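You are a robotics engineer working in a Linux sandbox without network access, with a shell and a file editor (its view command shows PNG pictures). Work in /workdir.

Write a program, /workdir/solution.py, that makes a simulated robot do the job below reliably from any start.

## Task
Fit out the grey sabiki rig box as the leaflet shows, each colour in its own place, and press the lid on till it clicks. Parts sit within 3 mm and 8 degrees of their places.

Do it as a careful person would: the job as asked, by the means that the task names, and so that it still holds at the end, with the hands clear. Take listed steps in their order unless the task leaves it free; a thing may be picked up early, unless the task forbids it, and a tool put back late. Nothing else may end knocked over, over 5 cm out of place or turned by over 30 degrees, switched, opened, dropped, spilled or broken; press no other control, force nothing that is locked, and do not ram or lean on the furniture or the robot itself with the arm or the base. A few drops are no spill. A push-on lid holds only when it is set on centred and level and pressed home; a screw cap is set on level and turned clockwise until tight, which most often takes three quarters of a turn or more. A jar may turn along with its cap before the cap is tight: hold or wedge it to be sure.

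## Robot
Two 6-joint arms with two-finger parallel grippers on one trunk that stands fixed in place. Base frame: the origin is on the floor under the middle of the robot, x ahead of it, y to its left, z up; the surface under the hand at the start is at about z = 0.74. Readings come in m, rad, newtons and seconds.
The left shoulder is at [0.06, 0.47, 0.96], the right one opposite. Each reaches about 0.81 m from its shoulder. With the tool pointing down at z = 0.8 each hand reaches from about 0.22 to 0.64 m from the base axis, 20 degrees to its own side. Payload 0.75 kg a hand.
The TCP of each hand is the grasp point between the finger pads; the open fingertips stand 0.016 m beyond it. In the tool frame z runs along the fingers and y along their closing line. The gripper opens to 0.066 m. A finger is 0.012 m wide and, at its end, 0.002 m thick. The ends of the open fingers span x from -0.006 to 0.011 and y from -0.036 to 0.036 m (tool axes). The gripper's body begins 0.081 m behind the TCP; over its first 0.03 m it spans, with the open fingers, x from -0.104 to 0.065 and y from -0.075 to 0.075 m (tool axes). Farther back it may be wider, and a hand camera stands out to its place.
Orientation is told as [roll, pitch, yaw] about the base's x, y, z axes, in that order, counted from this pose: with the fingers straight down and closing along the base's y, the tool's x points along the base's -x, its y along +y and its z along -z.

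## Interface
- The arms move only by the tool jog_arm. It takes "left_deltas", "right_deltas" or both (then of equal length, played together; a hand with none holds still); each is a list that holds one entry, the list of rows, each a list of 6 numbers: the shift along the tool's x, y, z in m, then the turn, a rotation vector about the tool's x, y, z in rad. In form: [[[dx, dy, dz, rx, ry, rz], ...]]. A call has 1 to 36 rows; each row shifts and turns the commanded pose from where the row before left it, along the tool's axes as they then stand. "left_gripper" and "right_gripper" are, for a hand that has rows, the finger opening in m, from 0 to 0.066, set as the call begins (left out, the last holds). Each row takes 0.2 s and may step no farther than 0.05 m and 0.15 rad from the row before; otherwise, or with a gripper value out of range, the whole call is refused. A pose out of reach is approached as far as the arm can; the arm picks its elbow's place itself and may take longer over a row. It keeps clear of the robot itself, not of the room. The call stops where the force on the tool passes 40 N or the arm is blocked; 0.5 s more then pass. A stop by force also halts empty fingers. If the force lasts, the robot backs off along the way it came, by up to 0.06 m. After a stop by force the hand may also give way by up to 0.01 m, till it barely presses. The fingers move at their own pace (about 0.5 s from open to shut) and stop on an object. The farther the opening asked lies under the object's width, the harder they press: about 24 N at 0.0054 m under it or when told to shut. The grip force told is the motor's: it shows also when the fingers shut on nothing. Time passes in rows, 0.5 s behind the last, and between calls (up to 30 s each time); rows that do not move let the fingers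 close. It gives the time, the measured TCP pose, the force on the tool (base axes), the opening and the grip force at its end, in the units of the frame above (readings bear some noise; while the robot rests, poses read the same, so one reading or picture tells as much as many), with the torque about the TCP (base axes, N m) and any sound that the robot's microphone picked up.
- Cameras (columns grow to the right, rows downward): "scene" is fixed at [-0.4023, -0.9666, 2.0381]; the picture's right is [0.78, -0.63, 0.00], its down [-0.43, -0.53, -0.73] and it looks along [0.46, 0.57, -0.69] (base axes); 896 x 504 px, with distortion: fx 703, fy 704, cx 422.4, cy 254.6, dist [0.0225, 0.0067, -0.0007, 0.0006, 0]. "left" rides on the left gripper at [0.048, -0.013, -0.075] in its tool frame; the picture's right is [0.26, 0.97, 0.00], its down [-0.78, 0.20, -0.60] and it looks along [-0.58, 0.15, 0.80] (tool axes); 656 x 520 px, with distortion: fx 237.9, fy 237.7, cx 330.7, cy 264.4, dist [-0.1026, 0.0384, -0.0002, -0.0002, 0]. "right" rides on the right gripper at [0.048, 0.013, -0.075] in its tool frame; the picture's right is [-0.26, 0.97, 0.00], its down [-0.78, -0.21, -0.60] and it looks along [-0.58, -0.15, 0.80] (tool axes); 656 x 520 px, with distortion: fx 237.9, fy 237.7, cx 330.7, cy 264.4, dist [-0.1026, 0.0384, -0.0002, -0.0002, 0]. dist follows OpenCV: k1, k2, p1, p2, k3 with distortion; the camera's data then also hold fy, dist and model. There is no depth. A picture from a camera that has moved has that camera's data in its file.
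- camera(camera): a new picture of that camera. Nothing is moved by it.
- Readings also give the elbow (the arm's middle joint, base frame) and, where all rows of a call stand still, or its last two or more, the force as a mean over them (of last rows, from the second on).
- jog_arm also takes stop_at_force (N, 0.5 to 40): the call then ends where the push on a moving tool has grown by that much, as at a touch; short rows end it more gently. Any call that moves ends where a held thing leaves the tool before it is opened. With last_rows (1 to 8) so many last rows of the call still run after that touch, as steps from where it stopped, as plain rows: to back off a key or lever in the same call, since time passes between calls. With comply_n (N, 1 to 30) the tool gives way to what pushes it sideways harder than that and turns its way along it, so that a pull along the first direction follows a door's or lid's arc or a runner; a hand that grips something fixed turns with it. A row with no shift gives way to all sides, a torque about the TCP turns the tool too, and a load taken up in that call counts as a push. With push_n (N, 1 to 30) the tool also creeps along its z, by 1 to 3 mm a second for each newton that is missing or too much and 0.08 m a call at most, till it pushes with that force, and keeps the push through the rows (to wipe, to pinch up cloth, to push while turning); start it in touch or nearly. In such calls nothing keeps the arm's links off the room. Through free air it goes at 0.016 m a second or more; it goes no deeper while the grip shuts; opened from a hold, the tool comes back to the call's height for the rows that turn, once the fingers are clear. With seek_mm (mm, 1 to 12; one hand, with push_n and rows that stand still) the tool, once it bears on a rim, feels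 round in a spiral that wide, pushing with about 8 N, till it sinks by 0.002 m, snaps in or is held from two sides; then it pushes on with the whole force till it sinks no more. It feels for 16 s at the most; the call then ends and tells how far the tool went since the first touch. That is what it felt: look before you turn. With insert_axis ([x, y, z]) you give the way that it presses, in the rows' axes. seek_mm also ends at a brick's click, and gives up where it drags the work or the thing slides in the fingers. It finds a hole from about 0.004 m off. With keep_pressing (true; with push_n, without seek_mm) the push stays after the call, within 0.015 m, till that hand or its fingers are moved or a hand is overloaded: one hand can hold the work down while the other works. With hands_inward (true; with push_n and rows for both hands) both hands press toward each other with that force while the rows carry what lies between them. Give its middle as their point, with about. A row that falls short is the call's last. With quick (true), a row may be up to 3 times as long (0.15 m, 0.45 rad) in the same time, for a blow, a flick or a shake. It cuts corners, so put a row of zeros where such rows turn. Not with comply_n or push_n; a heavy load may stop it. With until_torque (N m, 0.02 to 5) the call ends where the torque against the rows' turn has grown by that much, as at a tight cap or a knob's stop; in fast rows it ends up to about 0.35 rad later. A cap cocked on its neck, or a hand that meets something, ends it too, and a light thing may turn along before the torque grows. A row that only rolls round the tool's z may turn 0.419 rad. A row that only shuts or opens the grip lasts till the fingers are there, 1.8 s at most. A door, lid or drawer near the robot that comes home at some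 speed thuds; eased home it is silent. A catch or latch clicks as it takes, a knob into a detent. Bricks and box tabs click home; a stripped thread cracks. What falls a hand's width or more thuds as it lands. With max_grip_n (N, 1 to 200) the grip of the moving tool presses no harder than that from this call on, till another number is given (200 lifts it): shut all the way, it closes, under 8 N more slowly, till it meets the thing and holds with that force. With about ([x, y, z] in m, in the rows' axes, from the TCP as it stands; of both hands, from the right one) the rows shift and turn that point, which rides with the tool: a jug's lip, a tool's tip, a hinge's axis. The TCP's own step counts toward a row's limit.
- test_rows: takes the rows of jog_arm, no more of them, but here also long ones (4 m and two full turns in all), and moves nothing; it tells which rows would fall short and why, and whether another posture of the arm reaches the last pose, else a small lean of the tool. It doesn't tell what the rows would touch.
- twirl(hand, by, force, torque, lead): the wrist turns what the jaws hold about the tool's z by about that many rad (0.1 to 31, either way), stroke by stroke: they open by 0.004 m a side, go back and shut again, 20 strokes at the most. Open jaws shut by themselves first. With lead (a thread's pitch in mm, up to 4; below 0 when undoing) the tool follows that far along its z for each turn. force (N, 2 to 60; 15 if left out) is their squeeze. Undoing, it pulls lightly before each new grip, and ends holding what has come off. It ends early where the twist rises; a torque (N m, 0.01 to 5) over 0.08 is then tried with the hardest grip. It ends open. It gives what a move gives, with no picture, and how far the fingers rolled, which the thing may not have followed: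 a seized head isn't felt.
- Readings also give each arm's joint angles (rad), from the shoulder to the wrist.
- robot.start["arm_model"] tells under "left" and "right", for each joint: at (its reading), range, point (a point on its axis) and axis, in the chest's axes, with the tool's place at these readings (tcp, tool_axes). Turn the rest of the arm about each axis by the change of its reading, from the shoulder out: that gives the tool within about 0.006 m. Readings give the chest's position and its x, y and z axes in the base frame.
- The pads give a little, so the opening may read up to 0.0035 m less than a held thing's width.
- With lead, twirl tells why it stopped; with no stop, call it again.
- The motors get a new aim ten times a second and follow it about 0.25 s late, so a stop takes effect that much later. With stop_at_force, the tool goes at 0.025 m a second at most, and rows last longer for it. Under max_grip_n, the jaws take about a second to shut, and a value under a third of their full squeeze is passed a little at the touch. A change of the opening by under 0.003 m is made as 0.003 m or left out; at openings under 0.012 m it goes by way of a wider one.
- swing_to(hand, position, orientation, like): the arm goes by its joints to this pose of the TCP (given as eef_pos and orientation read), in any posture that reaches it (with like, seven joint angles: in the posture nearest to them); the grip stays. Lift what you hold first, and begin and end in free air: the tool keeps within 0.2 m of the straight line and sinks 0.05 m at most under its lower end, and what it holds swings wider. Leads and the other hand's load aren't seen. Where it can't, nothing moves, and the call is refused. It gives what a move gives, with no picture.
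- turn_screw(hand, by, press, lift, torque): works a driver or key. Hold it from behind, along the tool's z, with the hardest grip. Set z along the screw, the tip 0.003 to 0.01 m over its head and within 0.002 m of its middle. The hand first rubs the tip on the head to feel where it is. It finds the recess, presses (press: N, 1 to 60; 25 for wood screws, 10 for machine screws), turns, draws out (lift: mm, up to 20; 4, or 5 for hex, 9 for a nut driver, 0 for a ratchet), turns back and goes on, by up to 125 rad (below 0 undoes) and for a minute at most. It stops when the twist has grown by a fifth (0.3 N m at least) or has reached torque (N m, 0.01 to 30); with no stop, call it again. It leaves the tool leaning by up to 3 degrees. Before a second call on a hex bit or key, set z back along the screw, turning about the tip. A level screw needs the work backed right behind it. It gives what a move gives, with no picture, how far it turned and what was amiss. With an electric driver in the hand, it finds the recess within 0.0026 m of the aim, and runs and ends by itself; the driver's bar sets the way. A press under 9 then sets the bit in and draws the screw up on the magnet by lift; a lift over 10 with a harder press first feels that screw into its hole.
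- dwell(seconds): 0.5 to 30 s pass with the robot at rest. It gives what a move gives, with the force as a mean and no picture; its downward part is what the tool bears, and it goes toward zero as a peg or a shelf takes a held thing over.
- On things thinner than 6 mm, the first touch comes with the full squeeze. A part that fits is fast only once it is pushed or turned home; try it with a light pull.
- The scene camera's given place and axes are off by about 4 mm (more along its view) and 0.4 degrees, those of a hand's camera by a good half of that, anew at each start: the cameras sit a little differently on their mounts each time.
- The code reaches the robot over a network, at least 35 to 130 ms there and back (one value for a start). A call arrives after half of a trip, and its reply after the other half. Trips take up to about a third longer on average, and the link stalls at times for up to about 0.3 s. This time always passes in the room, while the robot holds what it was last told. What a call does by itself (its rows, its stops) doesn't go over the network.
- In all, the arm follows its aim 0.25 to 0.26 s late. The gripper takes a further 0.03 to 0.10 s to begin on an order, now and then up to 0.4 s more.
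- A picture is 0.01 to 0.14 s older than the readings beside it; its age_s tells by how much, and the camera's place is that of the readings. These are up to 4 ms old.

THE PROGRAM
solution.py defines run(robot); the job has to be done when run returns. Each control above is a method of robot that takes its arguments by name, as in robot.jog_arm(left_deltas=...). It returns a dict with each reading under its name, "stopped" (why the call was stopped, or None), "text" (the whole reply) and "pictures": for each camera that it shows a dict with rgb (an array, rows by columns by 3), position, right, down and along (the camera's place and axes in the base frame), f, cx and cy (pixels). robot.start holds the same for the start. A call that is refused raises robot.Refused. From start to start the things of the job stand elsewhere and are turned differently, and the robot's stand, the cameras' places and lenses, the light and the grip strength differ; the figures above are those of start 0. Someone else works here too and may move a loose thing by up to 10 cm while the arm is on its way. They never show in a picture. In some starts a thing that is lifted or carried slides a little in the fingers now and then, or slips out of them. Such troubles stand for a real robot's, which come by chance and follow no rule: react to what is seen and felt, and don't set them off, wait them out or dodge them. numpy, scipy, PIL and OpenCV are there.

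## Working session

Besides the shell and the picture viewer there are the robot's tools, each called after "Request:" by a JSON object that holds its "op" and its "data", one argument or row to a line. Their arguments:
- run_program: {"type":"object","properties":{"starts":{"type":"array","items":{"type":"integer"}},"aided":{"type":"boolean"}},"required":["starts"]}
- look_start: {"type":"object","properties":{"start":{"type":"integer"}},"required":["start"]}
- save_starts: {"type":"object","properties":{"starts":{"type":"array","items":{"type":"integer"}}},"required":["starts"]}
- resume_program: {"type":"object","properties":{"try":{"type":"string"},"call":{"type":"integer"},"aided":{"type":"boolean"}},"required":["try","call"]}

Start 0 reads:
t: 0.0
left_eef_pos: [0.3917, 0.214, 1.0076]
left_orientation: [0.01, 0.012, -0.002]
left_force: [0.5, 0.1, 1.0]
left_moment: [0.01, 0.03, 0.01]
left_finger_gap: 0.0661
left_finger_force: 0.0
left_joint angles: [0.658, 0.223, 0.0, 1.456, 0.0, 1.48, 0.654]
left_elbow: [0.1579, 0.3938, 1.2391]
right_eef_pos: [0.337, -0.1017, 1.0258]
right_orientation: [-0.012, 0.009, 0.005]
right_force: [-0.1, 0.1, -0.4]
right_moment: [0.0, -0.04, 0.01]
right_finger_gap: 0.0661
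right_finger_force: 0.0
right_joint angles: [0.927, 0.37, 0.0, 1.176, 0.0, 1.611, 0.922]
right_elbow: [0.1591, -0.339, 1.2181]
chest position: [0.0, 0.0003, 0.9599]
chest axes: [[1.0, 0.0004, 0.0], [-0.0004, 1.0, 0.0], [0.0, 0.0, 1.0]]
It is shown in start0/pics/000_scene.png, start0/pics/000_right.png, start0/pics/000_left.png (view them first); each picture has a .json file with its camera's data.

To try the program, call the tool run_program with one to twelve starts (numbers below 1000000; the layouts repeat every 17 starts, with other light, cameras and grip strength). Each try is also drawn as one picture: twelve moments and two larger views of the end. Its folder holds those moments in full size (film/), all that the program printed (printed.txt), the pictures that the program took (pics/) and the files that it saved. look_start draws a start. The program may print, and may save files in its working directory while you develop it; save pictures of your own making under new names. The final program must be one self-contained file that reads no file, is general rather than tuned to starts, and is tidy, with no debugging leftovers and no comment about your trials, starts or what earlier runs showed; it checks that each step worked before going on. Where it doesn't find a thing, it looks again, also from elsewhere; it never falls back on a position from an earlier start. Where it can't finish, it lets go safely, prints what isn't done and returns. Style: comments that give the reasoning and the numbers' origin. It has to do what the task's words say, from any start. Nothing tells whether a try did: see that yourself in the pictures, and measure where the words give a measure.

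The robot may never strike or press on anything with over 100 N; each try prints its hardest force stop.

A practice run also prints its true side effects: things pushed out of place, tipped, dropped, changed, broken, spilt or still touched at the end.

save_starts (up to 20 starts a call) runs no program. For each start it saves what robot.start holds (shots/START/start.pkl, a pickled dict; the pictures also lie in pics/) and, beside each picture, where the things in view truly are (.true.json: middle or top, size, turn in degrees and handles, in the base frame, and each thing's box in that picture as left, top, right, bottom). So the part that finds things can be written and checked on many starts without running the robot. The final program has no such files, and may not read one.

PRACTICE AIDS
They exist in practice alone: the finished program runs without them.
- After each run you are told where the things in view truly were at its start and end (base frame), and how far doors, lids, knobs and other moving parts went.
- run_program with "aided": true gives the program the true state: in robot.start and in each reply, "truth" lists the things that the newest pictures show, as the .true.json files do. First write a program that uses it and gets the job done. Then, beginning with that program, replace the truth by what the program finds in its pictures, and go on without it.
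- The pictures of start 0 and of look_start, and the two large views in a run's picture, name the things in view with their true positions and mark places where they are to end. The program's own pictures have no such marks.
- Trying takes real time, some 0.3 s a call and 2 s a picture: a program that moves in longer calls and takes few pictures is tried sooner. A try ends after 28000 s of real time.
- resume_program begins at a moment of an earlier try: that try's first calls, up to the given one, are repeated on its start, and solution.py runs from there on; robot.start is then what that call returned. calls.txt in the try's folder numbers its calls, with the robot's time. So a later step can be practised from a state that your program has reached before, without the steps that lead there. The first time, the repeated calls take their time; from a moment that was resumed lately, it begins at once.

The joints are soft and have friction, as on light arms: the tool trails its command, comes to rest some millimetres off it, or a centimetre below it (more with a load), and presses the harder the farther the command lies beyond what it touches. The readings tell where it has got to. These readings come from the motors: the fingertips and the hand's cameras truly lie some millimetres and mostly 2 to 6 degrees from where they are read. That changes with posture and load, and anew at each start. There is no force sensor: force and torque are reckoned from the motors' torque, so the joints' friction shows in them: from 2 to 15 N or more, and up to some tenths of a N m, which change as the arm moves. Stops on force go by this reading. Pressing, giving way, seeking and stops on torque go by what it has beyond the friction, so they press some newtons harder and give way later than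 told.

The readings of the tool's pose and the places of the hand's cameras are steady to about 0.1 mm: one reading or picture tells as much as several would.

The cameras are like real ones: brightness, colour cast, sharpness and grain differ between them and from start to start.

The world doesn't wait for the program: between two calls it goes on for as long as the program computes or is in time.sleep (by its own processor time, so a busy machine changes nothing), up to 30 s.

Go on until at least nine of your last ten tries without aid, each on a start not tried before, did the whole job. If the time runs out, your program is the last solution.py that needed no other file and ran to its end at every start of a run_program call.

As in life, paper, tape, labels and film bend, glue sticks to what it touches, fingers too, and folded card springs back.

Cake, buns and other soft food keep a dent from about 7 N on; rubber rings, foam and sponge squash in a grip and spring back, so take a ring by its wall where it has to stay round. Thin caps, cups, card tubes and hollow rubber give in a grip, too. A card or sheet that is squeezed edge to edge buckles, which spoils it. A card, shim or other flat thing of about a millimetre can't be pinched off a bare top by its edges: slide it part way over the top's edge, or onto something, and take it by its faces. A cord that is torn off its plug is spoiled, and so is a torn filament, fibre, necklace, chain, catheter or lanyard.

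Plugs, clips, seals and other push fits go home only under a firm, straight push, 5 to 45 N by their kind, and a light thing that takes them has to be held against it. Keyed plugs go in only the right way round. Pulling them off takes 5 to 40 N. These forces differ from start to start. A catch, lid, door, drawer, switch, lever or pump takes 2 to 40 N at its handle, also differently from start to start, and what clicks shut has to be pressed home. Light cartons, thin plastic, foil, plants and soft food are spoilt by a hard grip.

```bash
cd /workdir; ls -laR . | head -50; cat start0/pics/*.json; nproc; python3 -c "import cv2,scipy,numpy,sys;print(cv2.__version__,scipy.__version__,numpy.__version__,sys.version)"; pip list 2>/dev/null
```

```text
.:
total 16
drwxr-xr-x  4 agent agent 4096 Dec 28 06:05 .
drwxr-xr-x 22 root  root  4096 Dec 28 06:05 ..
drwxr-xr-x  2 agent agent 4096 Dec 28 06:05 pics
drwxr-xr-x  3 agent agent 4096 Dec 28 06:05 start0

./pics:
total 8
drwxr-xr-x 2 agent agent 4096 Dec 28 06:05 .
drwxr-xr-x 4 agent agent 4096 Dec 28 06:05 ..

./start0:
total 12
drwxr-xr-x 3 agent agent 4096 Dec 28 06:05 .
drwxr-xr-x 4 agent agent 4096 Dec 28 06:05 ..
drwxr-xr-x 2 agent agent 4096 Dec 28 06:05 pics

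./start0/pics:
total 1460
drwxr-xr-x 2 agent agent   4096 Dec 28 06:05 .
drwxr-xr-x 3 agent agent   4096 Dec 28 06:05 ..
-rw-r--r-- 1 agent agent    278 Jan  1  1970 000_left.json
-rw-r--r-- 1 agent agent 456218 Jan  1  1970 000_left.png
-rw-r--r-- 1 agent agent    278 Jan  1  1970 000_right.json
-rw-r--r-- 1 agent agent 425717 Jan  1  1970 000_right.png
-rw-r--r-- 1 agent agent    276 Jan  1  1970 000_scene.json
-rw-r--r-- 1 agent agent 589311 Jan  1  1970 000_scene.png
{"position": [0.3453, 0.2005, 1.0831], "right": [-0.2542, 0.9671, 0.0134], "down": [0.7839, 0.1978, 0.5885], "along": [0.5664, 0.1601, -0.8083], "f": 237.9, "cx": 330.7, "cy": 264.4, "fy": 237.7, "dist": [-0.1026, 0.0384, -0.0002, -0.0002, 0], "model": "radial", "age_s": 0.042}{"position": [0.29, -0.089, 1.1002], "right": [0.2515, 0.9677, -0.0148], "down": [0.7819, -0.1942, 0.5924], "along": [0.5705, -0.1605, -0.8055], "f": 237.9, "cx": 330.7, "cy": 264.4, "fy": 237.7, "dist": [-0.1026, 0.0384, -0.0002, -0.0002, 0], "model": "radial", "age_s": 0.047}{"position": [-0.4023, -0.9666, 2.0381], "right": [0.7773, -0.6292, 0.0], "down": [-0.4314, -0.5329, -0.728], "along": [0.458, 0.5658, -0.6856], "f": 703.0, "cx": 422.4, "cy": 254.6, "fy": 704.0, "dist": [0.0225, 0.0067, -0.0007, 0.0006, 0], "model": "radial", "age_s": 0.042}2
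4.12.0 1.16.1 2.3.5 3.13.15 (main, Aug  5 2026, 12:25:43) [GCC 15.3.0]
```

View /workdir/start0/pics/000_scene.png

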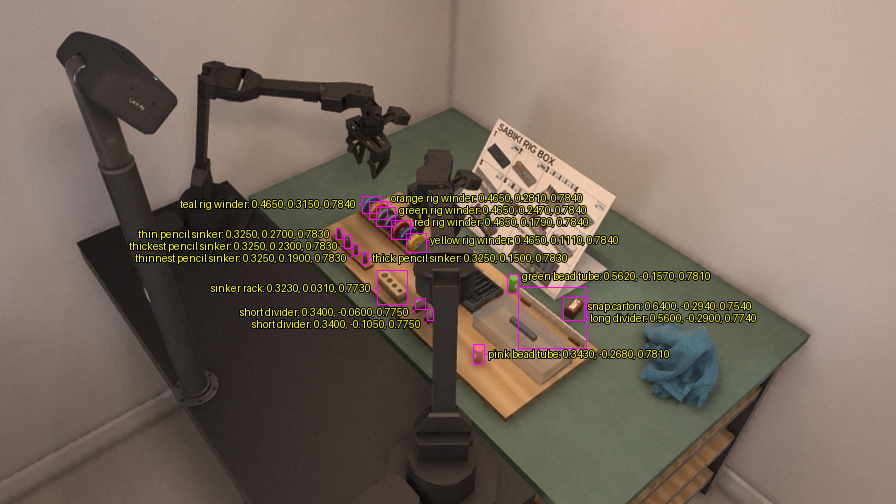

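View /workdir/start0/pics/000_right.png

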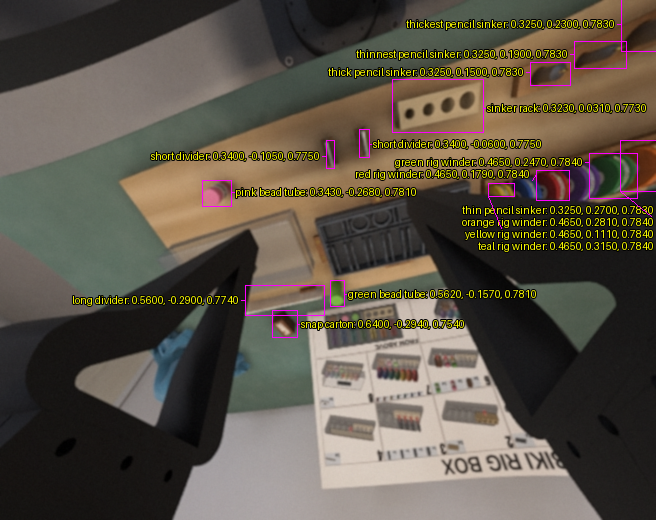

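View /workdir/start0/pics/000_left.png

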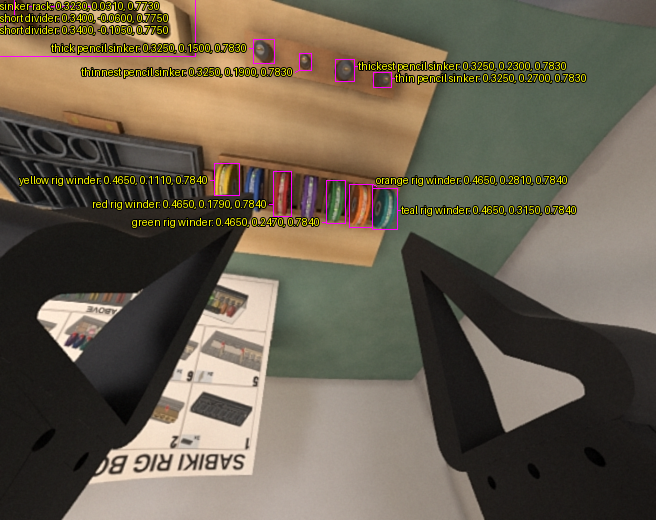

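Request:
{"op": "save_starts", "data": {
  "starts": [0,1,2,3,4,5,6,7,8,9,10,11,12,13,14,15,16]
}}

```text
shots/0: start.pkl, pics/000_scene.true.json, pics/000_right.true.json, pics/000_left.true.json
shots/1: start.pkl, pics/000_scene.true.json, pics/000_right.true.json, pics/000_left.true.json
shots/2: start.pkl, pics/000_scene.true.json, pics/000_right.true.json, pics/000_left.true.json
shots/3: start.pkl, pics/000_scene.true.json, pics/000_right.true.json, pics/000_left.true.json
shots/4: start.pkl, pics/000_scene.true.json, pics/000_right.true.json, pics/000_left.true.json
shots/5: start.pkl, pics/000_scene.true.json, pics/000_right.true.json, pics/000_left.true.json
shots/6: start.pkl, pics/000_scene.true.json, pics/000_right.true.json, pics/000_left.true.json
shots/7: start.pkl, pics/000_scene.true.json, pics/000_right.true.json, pics/000_left.true.json
shots/8: start.pkl, pics/000_scene.true.json, pics/000_right.true.json, pics/000_left.true.json
shots/9: start.pkl, pics/000_scene.true.json, pics/000_right.true.json, pics/000_left.true.json
shots/10: start.pkl, pics/000_scene.true.json, pics/000_right.true.json, pics/000_left.true.json
shots/11: start.pkl, pics/000_scene.true.json, pics/000_right.true.json, pics/000_left.true.json
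shots/12: start.pkl, pics/000_scene.true.json, pics/000_right.true.json, pics/000_left.true.json
shots/13: start.pkl, pics/000_scene.true.json, pics/000_right.true.json, pics/000_left.true.json
shots/14: start.pkl, pics/000_scene.true.json, pics/000_right.true.json, pics/000_left.true.json
shots/15: start.pkl, pics/000_scene.true.json, pics/000_right.true.json, pics/000_left.true.json
shots/16: start.pkl, pics/000_scene.true.json, pics/000_right.true.json, pics/000_left.true.json
```

```bash
cd /workdir; ls -R shots/0; for c in scene right left; do echo; echo $c; cat shots/0/pics/000_$c.true.json; done; python3 -c "
import pickle
d=pickle.load(open('shots/0/start.pkl','rb'))
for k,v in d.items():
    if k=='pictures':
        for c,p in v.items(): print(c,{kk:(vv.shape if hasattr(vv,'shape') and kk=='rgb' else vv) for kk,vv in p.items()})
    else: print(k,v)
"
```

```text
shots/0:
pics
start.pkl

shots/0/pics:
000_left.json
000_left.png
000_left.true.json
000_right.json
000_right.png
000_right.true.json
000_scene.json
000_scene.png
000_scene.true.json

scene
{"time_s": 0.0, "things": [{"name": "sinker rack", "centre": [0.323, 0.031, 0.773], "size": [0.092, 0.03, 0.03], "yaw": 87.0, "tilt": 0, "foot_top_z": [0.758, 0.788], "box": [377, 270, 407, 304]}, {"name": "thinnest pencil sinker", "centre": [0.325, 0.19, 0.783], "size": [0.01, 0.01, 0.043], "yaw": -90.0, "tilt": 0, "foot_top_z": [0.761, 0.804], "box": [353, 244, 358, 255]}, {"name": "thin pencil sinker", "centre": [0.325, 0.27, 0.783], "size": [0.012, 0.012, 0.043], "yaw": -90.0, "tilt": 0, "foot_top_z": [0.761, 0.804], "box": [336, 228, 342, 239]}, {"name": "thick pencil sinker", "centre": [0.325, 0.15, 0.783], "size": [0.014, 0.014, 0.043], "yaw": -90.0, "tilt": 0, "foot_top_z": [0.761, 0.804], "box": [362, 252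, 368, 264]}, {"name": "thickest pencil sinker", "centre": [0.325, 0.23, 0.783], "size": [0.016, 0.016, 0.043], "yaw": -90.0, "tilt": 0, "foot_top_z": [0.761, 0.804], "box": [344, 235, 351, 248]}, {"name": "long divider", "centre": [0.56, -0.29, 0.774], "size": [0.215, 0.003, 0.032], "yaw": -90.0, "tilt": 0, "foot_top_z": [0.758, 0.79], "box": [518, 287, 586, 348]}, {"name": "short divider", "centre": [0.34, -0.06, 0.775], "size": [0.003, 0.03, 0.034], "yaw": -90.0, "tilt": 0, "foot_top_z": [0.758, 0.792], "box": [415, 298, 425, 309]}, {"name": "short divider", "centre": [0.34, -0.105, 0.775], "size": [0.003, 0.03, 0.034], "yaw": -90.0, "tilt": 0, "foot_top_z": [0.758, 0.792], "box": [427, 309, 433, 320]}, {"name": "green bead tube", "centre": [0.562, -0.157, 0.781], "size": [0.022, 0.022, 0.047], "yaw": 79.0, "tilt": 0, "foot_top_z": [0.758, 0.805], "box": [507, 274, 518, 293]}, {"name": "pink bead tube", "centre": [0.343, -0.268, 0.781], "size": [0.022, 0.022, 0.047], "yaw": -171.0, "tilt": 0, "foot_top_z": [0.758, 0.805], "box": [473, 344, 484, 364]}, {"name": "snap carton", "centre": [0.64, -0.294, 0.754], "size": [0.027, 0.029, 0.048], "yaw": 102.0, "tilt": 90, "foot_top_z": [0.74, 0.769], "box": [563, 297, 584, 320]}, {"name": "red rig winder", "centre": [0.465, 0.179, 0.784], "size": [0.053, 0.053, 0.015], "yaw": 0.0, "tilt": 90, "foot_top_z": [0.758, 0.811], "box": [391, 220, 410, 239]}, {"name": "orange rig winder", "centre": [0.465, 0.281, 0.784], "size": [0.053, 0.053, 0.015], "yaw": 0.0, "tilt": 90, "foot_top_z": [0.758, 0.811], "box": [369, 201, 387, 219]}, {"name": "yellow rig winder", "centre": [0.465, 0.111, 0.784], "size": [0.053, 0.053, 0.015], "yaw": 0.0, "tilt": 90, "foot_top_z": [0.758, 0.811], "box": [406, 233, 426, 252]}, {"name": "green rig winder",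 "centre": [0.465, 0.247, 0.784], "size": [0.053, 0.053, 0.015], "yaw": 0.0, "tilt": 90, "foot_top_z": [0.758, 0.811], "box": [376, 207, 395, 226]}, {"name": "teal rig winder", "centre": [0.465, 0.315, 0.784], "size": [0.053, 0.053, 0.015], "yaw": 0.0, "tilt": 90, "foot_top_z": [0.758, 0.811], "box": [362, 196, 380, 213]}]}
right
{"time_s": 0.0, "things": [{"name": "sinker rack", "centre": [0.323, 0.031, 0.773], "size": [0.092, 0.03, 0.03], "yaw": 87.0, "tilt": 0, "foot_top_z": [0.758, 0.788], "box": [392, 79, 483, 132]}, {"name": "thinnest pencil sinker", "centre": [0.325, 0.19, 0.783], "size": [0.01, 0.01, 0.043], "yaw": -90.0, "tilt": 0, "foot_top_z": [0.761, 0.804], "box": [574, 41, 626, 68]}, {"name": "thin pencil sinker", "centre": [0.325, 0.27, 0.783], "size": [0.012, 0.012, 0.043], "yaw": -90.0, "tilt": 0, "foot_top_z": [0.761, 0.804], "box": [695, -58, 830, 17]}, {"name": "thick pencil sinker", "centre": [0.325, 0.15, 0.783], "size": [0.014, 0.014, 0.043], "yaw": -90.0, "tilt": 0, "foot_top_z": [0.761, 0.804], "box": [530, 62, 570, 85]}, {"name": "thickest pencil sinker", "centre": [0.325, 0.23, 0.783], "size": [0.016, 0.016, 0.043], "yaw": -90.0, "tilt": 0, "foot_top_z": [0.761, 0.804], "box": [621, -2, 708, 51]}, {"name": "long divider", "centre": [0.56, -0.29, 0.774], "size": [0.215, 0.003, 0.032], "yaw": -90.0, "tilt": 0, "foot_top_z": [0.758, 0.79], "box": [245, 285, 324, 315]}, {"name": "short divider", "centre": [0.34, -0.06, 0.775], "size": [0.003, 0.03, 0.034], "yaw": -90.0, "tilt": 0, "foot_top_z": [0.758, 0.792], "box": [359, 129, 369, 157]}, {"name": "short divider", "centre": [0.34, -0.105, 0.775], "size": [0.003, 0.03, 0.034], "yaw": -90.0, "tilt": 0, "foot_top_z": [0.758, 0.792], "box": [326, 140, 334, 168]}, {"name": "green bead tube", "centre":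 [0.562, -0.157, 0.781], "size": [0.022, 0.022, 0.047], "yaw": 79.0, "tilt": 0, "foot_top_z": [0.758, 0.805], "box": [330, 280, 344, 306]}, {"name": "pink bead tube", "centre": [0.343, -0.268, 0.781], "size": [0.022, 0.022, 0.047], "yaw": -171.0, "tilt": 0, "foot_top_z": [0.758, 0.805], "box": [202, 180, 231, 206]}, {"name": "snap carton", "centre": [0.64, -0.294, 0.754], "size": [0.027, 0.029, 0.048], "yaw": 102.0, "tilt": 90, "foot_top_z": [0.74, 0.769], "box": [272, 310, 297, 337]}, {"name": "red rig winder", "centre": [0.465, 0.179, 0.784], "size": [0.053, 0.053, 0.015], "yaw": 0.0, "tilt": 90, "foot_top_z": [0.758, 0.811], "box": [536, 170, 569, 200]}, {"name": "orange rig winder", "centre": [0.465, 0.281, 0.784], "size": [0.053, 0.053, 0.015], "yaw": 0.0, "tilt": 90, "foot_top_z": [0.758, 0.811], "box": [620, 140, 683, 191]}, {"name": "yellow rig winder", "centre": [0.465, 0.111, 0.784], "size": [0.053, 0.053, 0.015], "yaw": 0.0, "tilt": 90, "foot_top_z": [0.758, 0.811], "box": [488, 183, 514, 196]}, {"name": "green rig winder", "centre": [0.465, 0.247, 0.784], "size": [0.053, 0.053, 0.015], "yaw": 0.0, "tilt": 90, "foot_top_z": [0.758, 0.811], "box": [589, 153, 637, 198]}, {"name": "teal rig winder", "centre": [0.465, 0.315, 0.784], "size": [0.053, 0.053, 0.015], "yaw": 0.0, "tilt": 90, "foot_top_z": [0.758, 0.811], "box": [659, 123, 741, 182]}]}
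left
{"time_s": 0.0, "things": [{"name": "sinker rack", "centre": [0.323, 0.031, 0.773], "size": [0.092, 0.03, 0.03], "yaw": 87.0, "tilt": 0, "foot_top_z": [0.758, 0.788], "box": [-10, -95, 195, 56]}, {"name": "thinnest pencil sinker", "centre": [0.325, 0.19, 0.783], "size": [0.01, 0.01, 0.043], "yaw": -90.0, "tilt": 0, "foot_top_z": [0.761, 0.804], "box": [299, 53, 311, 70]}, {"name": "thin pencil sinker", "centre": [0.325, 0.27, 0.783], "size": [0.012, 0.012, 0.043], "yaw": -90.0, "tilt": 0, "foot_top_z": [0.761, 0.804], "box": [373, 72, 391, 87]}, {"name": "thick pencil sinker", "centre": [0.325, 0.15, 0.783], "size": [0.014, 0.014, 0.043], "yaw": -90.0, "tilt": 0, "foot_top_z": [0.761, 0.804], "box": [253, 39, 274, 63]}, {"name": "thickest pencil sinker", "centre": [0.325, 0.23, 0.783], "size": [0.016, 0.016, 0.043], "yaw": -90.0, "tilt": 0, "foot_top_z": [0.761, 0.804], "box": [335, 59, 354, 81]}, {"name": "long divider", "centre": [0.56, -0.29, 0.774], "size": [0.215, 0.003, 0.032], "yaw": -90.0, "tilt": 0, "foot_top_z": [0.758, 0.79]}, {"name": "short divider", "centre": [0.34, -0.06, 0.775], "size": [0.003, 0.03, 0.034], "yaw": -90.0, "tilt": 0, "foot_top_z": [0.758, 0.792], "box": [-125, -107, 14, 21]}, {"name": "short divider", "centre": [0.34, -0.105, 0.775], "size": [0.003, 0.03, 0.034], "yaw": -90.0, "tilt": 0, "foot_top_z": [0.758, 0.792], "box": [-393, -252, -100, -27]}, {"name": "green bead tube", "centre": [0.562, -0.157, 0.781], "size": [0.022, 0.022, 0.047], "yaw": 79.0, "tilt": 0, "foot_top_z": [0.758, 0.805]}, {"name": "pink bead tube", "centre": [0.343, -0.268, 0.781], "size": [0.022, 0.022, 0.047], "yaw": -171.0, "tilt": 0, "foot_top_z": [0.758, 0.805]}, {"name": "snap carton", "centre": [0.64, -0.294, 0.754], "size": [0.027, 0.029, 0.048], "yaw":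 102.0, "tilt": 90, "foot_top_z": [0.74, 0.769]}, {"name": "red rig winder", "centre": [0.465, 0.179, 0.784], "size": [0.053, 0.053, 0.015], "yaw": 0.0, "tilt": 90, "foot_top_z": [0.758, 0.811], "box": [273, 171, 291, 216]}, {"name": "orange rig winder", "centre": [0.465, 0.281, 0.784], "size": [0.053, 0.053, 0.015], "yaw": 0.0, "tilt": 90, "foot_top_z": [0.758, 0.811], "box": [349, 184, 372, 227]}, {"name": "yellow rig winder", "centre": [0.465, 0.111, 0.784], "size": [0.053, 0.053, 0.015], "yaw": 0.0, "tilt": 90, "foot_top_z": [0.758, 0.811], "box": [214, 163, 239, 195]}, {"name": "green rig winder", "centre": [0.465, 0.247, 0.784], "size": [0.053, 0.053, 0.015], "yaw": 0.0, "tilt": 90, "foot_top_z": [0.758, 0.811], "box": [326, 180, 345, 223]}, {"name": "teal rig winder", "centre": [0.465, 0.315, 0.784], "size": [0.053, 0.053, 0.015], "yaw": 0.0, "tilt": 90, "foot_top_z": [0.758, 0.811], "box": [372, 188, 397, 229]}]}stopped None
text t: 0.0
left_eef_pos: [0.3917, 0.214, 1.0076]
left_orientation: [0.01, 0.012, -0.002]
left_force: [0.5, 0.1, 1.0]
left_moment: [0.01, 0.03, 0.01]
left_finger_gap: 0.0661
left_finger_force: 0.0
left_joint angles: [0.658, 0.223, 0.0, 1.456, 0.0, 1.48, 0.654]
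left_elbow: [0.1579, 0.3938, 1.2391]
right_eef_pos: [0.337, -0.1017, 1.0258]
right_orientation: [-0.012, 0.009, 0.005]
right_force: [-0.1, 0.1, -0.4]
right_moment: [0.0, -0.04, 0.01]
right_finger_gap: 0.0661
right_finger_force: 0.0
right_joint angles: [0.927, 0.37, 0.0, 1.176, 0.0, 1.611, 0.922]
right_elbow: [0.1591, -0.339, 1.2181]
chest position: [0.0, 0.0003, 0.9599]
chest axes: [[1.0, 0.0004, 0.0], [-0.0004, 1.0, 0.0], [0.0, 0.0, 1.0]]
t 0.0
left_eef_pos [0.3917, 0.214, 1.0076]
left_orientation [0.01, 0.012, -0.002]
left_force [0.5, 0.1, 1.0]
left_moment [0.01, 0.03, 0.01]
left_finger_gap 0.0661
left_finger_force 0.0
left_joint angles [0.658, 0.223, 0.0, 1.456, 0.0, 1.48, 0.654]
left_elbow [0.1579, 0.3938, 1.2391]
right_eef_pos [0.337, -0.1017, 1.0258]
right_orientation [-0.012, 0.009, 0.005]
right_force [-0.1, 0.1, -0.4]
right_moment [0.0, -0.04, 0.01]
right_finger_gap 0.0661
right_finger_force 0.0
right_joint angles [0.927, 0.37, 0.0, 1.176, 0.0, 1.611, 0.922]
right_elbow [0.1591, -0.339, 1.2181]
chest position [0.0, 0.0003, 0.9599]
chest axes [[1.0, 0.0004, 0.0], [-0.0004, 1.0, 0.0], [0.0, 0.0, 1.0]]
scene {'position': array([-0.4023, -0.9666,  2.0381]), 'right': array([ 0.7773, -0.6292,  0.    ]), 'down': array([-0.4314, -0.5329, -0.728 ]), 'along': array([ 0.458 ,  0.5658, -0.6856]), 'f': 703.0, 'cx': 422.4, 'cy': 254.6, 'fy': 704.0, 'dist': array([ 0.0225,  0.0067, -0.0007,  0.0006,  0.    ]), 'model': 'radial', 'age_s': 0.042, 'rgb': (504, 896, 3)}
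right {'position': array([ 0.29  , -0.089 ,  1.1002]), 'right': array([ 0.2515,  0.9677, -0.0148]), 'down': array([ 0.7819, -0.1942,  0.5924]), 'along': array([ 0.5705, -0.1605, -0.8055]), 'f': 237.9, 'cx': 330.7, 'cy': 264.4, 'fy': 237.7, 'dist': array([-0.1026,  0.0384, -0.0002, -0.0002,  0.    ]), 'model': 'radial', 'age_s': 0.047, 'rgb': (520, 656, 3)}
left {'position': array([0.3453, 0.2005, 1.0831]), 'right': array([-0.2542,  0.9671,  0.0134]), 'down': array([0.7839, 0.1978, 0.5885]), 'along': array([ 0.5664,  0.1601, -0.8083]), 'f': 237.9, 'cx': 330.7, 'cy': 264.4, 'fy': 237.7, 'dist': array([-0.1026,  0.0384, -0.0002, -0.0002,  0.    ]), 'model': 'radial', 'age_s': 0.042, 'rgb': (520, 656, 3)}
arm_model {'left': {'at': [0.65799, 0.22288, 0.00017, 1.45491, -0.00052, 1.48091, 0.6545], 'range': [[-3.05433, 3.05433], [-1.81514, 1.22173], [0.0, 0.0], [0.03491, 3.10669], [-3.05433, 3.05433], [-1.8326, 2.19911], [-3.05433, 3.05433]], 'point': [[0.06, 0.47, -0.0481], [0.06, 0.47, 0.0], [0.06, 0.47, 0.0], [0.1584, 0.3939, 0.2794], [0.3158, 0.2724, 0.2581], [0.3944, 0.2116, 0.2474], [0.3931, 0.2127, 0.1427]], 'axis': [[0.0, 0.0, -1.0], [0.6115, 0.7913, 0.0], [0.0, 0.0, 0.0], [0.6115, 0.7913, 0.0], [-0.7868, 0.608, 0.1067], [0.6115, 0.7912, 0.0005], [0.0131, -0.0108, 0.9999]], 'slides': [False, False, False, False, False, False, False], 'tcp': [0.3919, 0.2137, 0.0477], 'tool_axes': [[-0.9999, 0.0025, 0.0124], [0.0027, 0.9999, 0.0107], [-0.0123, 0.0108, -0.9999]]}, 'right': {'at': [0.92625, 0.37001, 0.00017, 1.17618, -0.0007, 1.61094, 0.92136], 'range': [[-3.05433, 3.05433], [-1.81514, 1.22173], [0.0, 0.0], [0.03491, 3.10669], [-3.05433, 3.05433], [-1.8326, 2.19911], [-3.05433, 3.05433]], 'point': [[0.06, -0.47, -0.048], [0.06, -0.47, 0.0], [0.06, -0.47, 0.0], [0.1586, -0.3389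, 0.2581], [0.2787, -0.179, 0.2631], [0.3387, -0.0991, 0.2655], [0.3378, -0.1005, 0.1608]], 'axis': [[0.0, 0.0, 1.0], [-0.7994, 0.6008, 0.0], [0.0, 0.0, 0.0], [-0.7994, 0.6008, 0.0], [0.6006, 0.7991, 0.0246], [-0.7994, 0.6008, -0.0007], [-0.0088, -0.0128, -0.9999]], 'slides': [False, False, False, False, False, False, False], 'tcp': [0.3371, -0.1017, 0.0658], 'tool_axes': [[-1.0, -0.0041, 0.008], [-0.0042, 0.9999, -0.0128], [-0.008, -0.0128, -0.9999]]}}
```

```bash
cd /workdir; mkdir -p tmp; cat > tmp/mont.py <<'E'
import pickle,cv2,numpy as np
for cam in ['scene','right','left']:
    ims=[]
    for s in range(17):
        d=pickle.load(open(f'shots/{s}/start.pkl','rb'))
        im=d['pictures'][cam]['rgb'][:,:,::-1].copy()
        if cam=='scene': im=im[70:470,250:800]
        cv2.putText(im,str(s),(10,30),0,1,(0,255,255),2)
        ims.append(im)
    ims.append(np.zeros_like(ims[0]))
    for k in range(3):
        g=ims[k*6:k*6+6]
        cv2.imwrite(f'tmp/m_{cam}{k}.png',np.vstack([np.hstack(g[:3]),np.hstack(g[3:])]))
E
python3 tmp/mont.py
```

```text
(no output)
```

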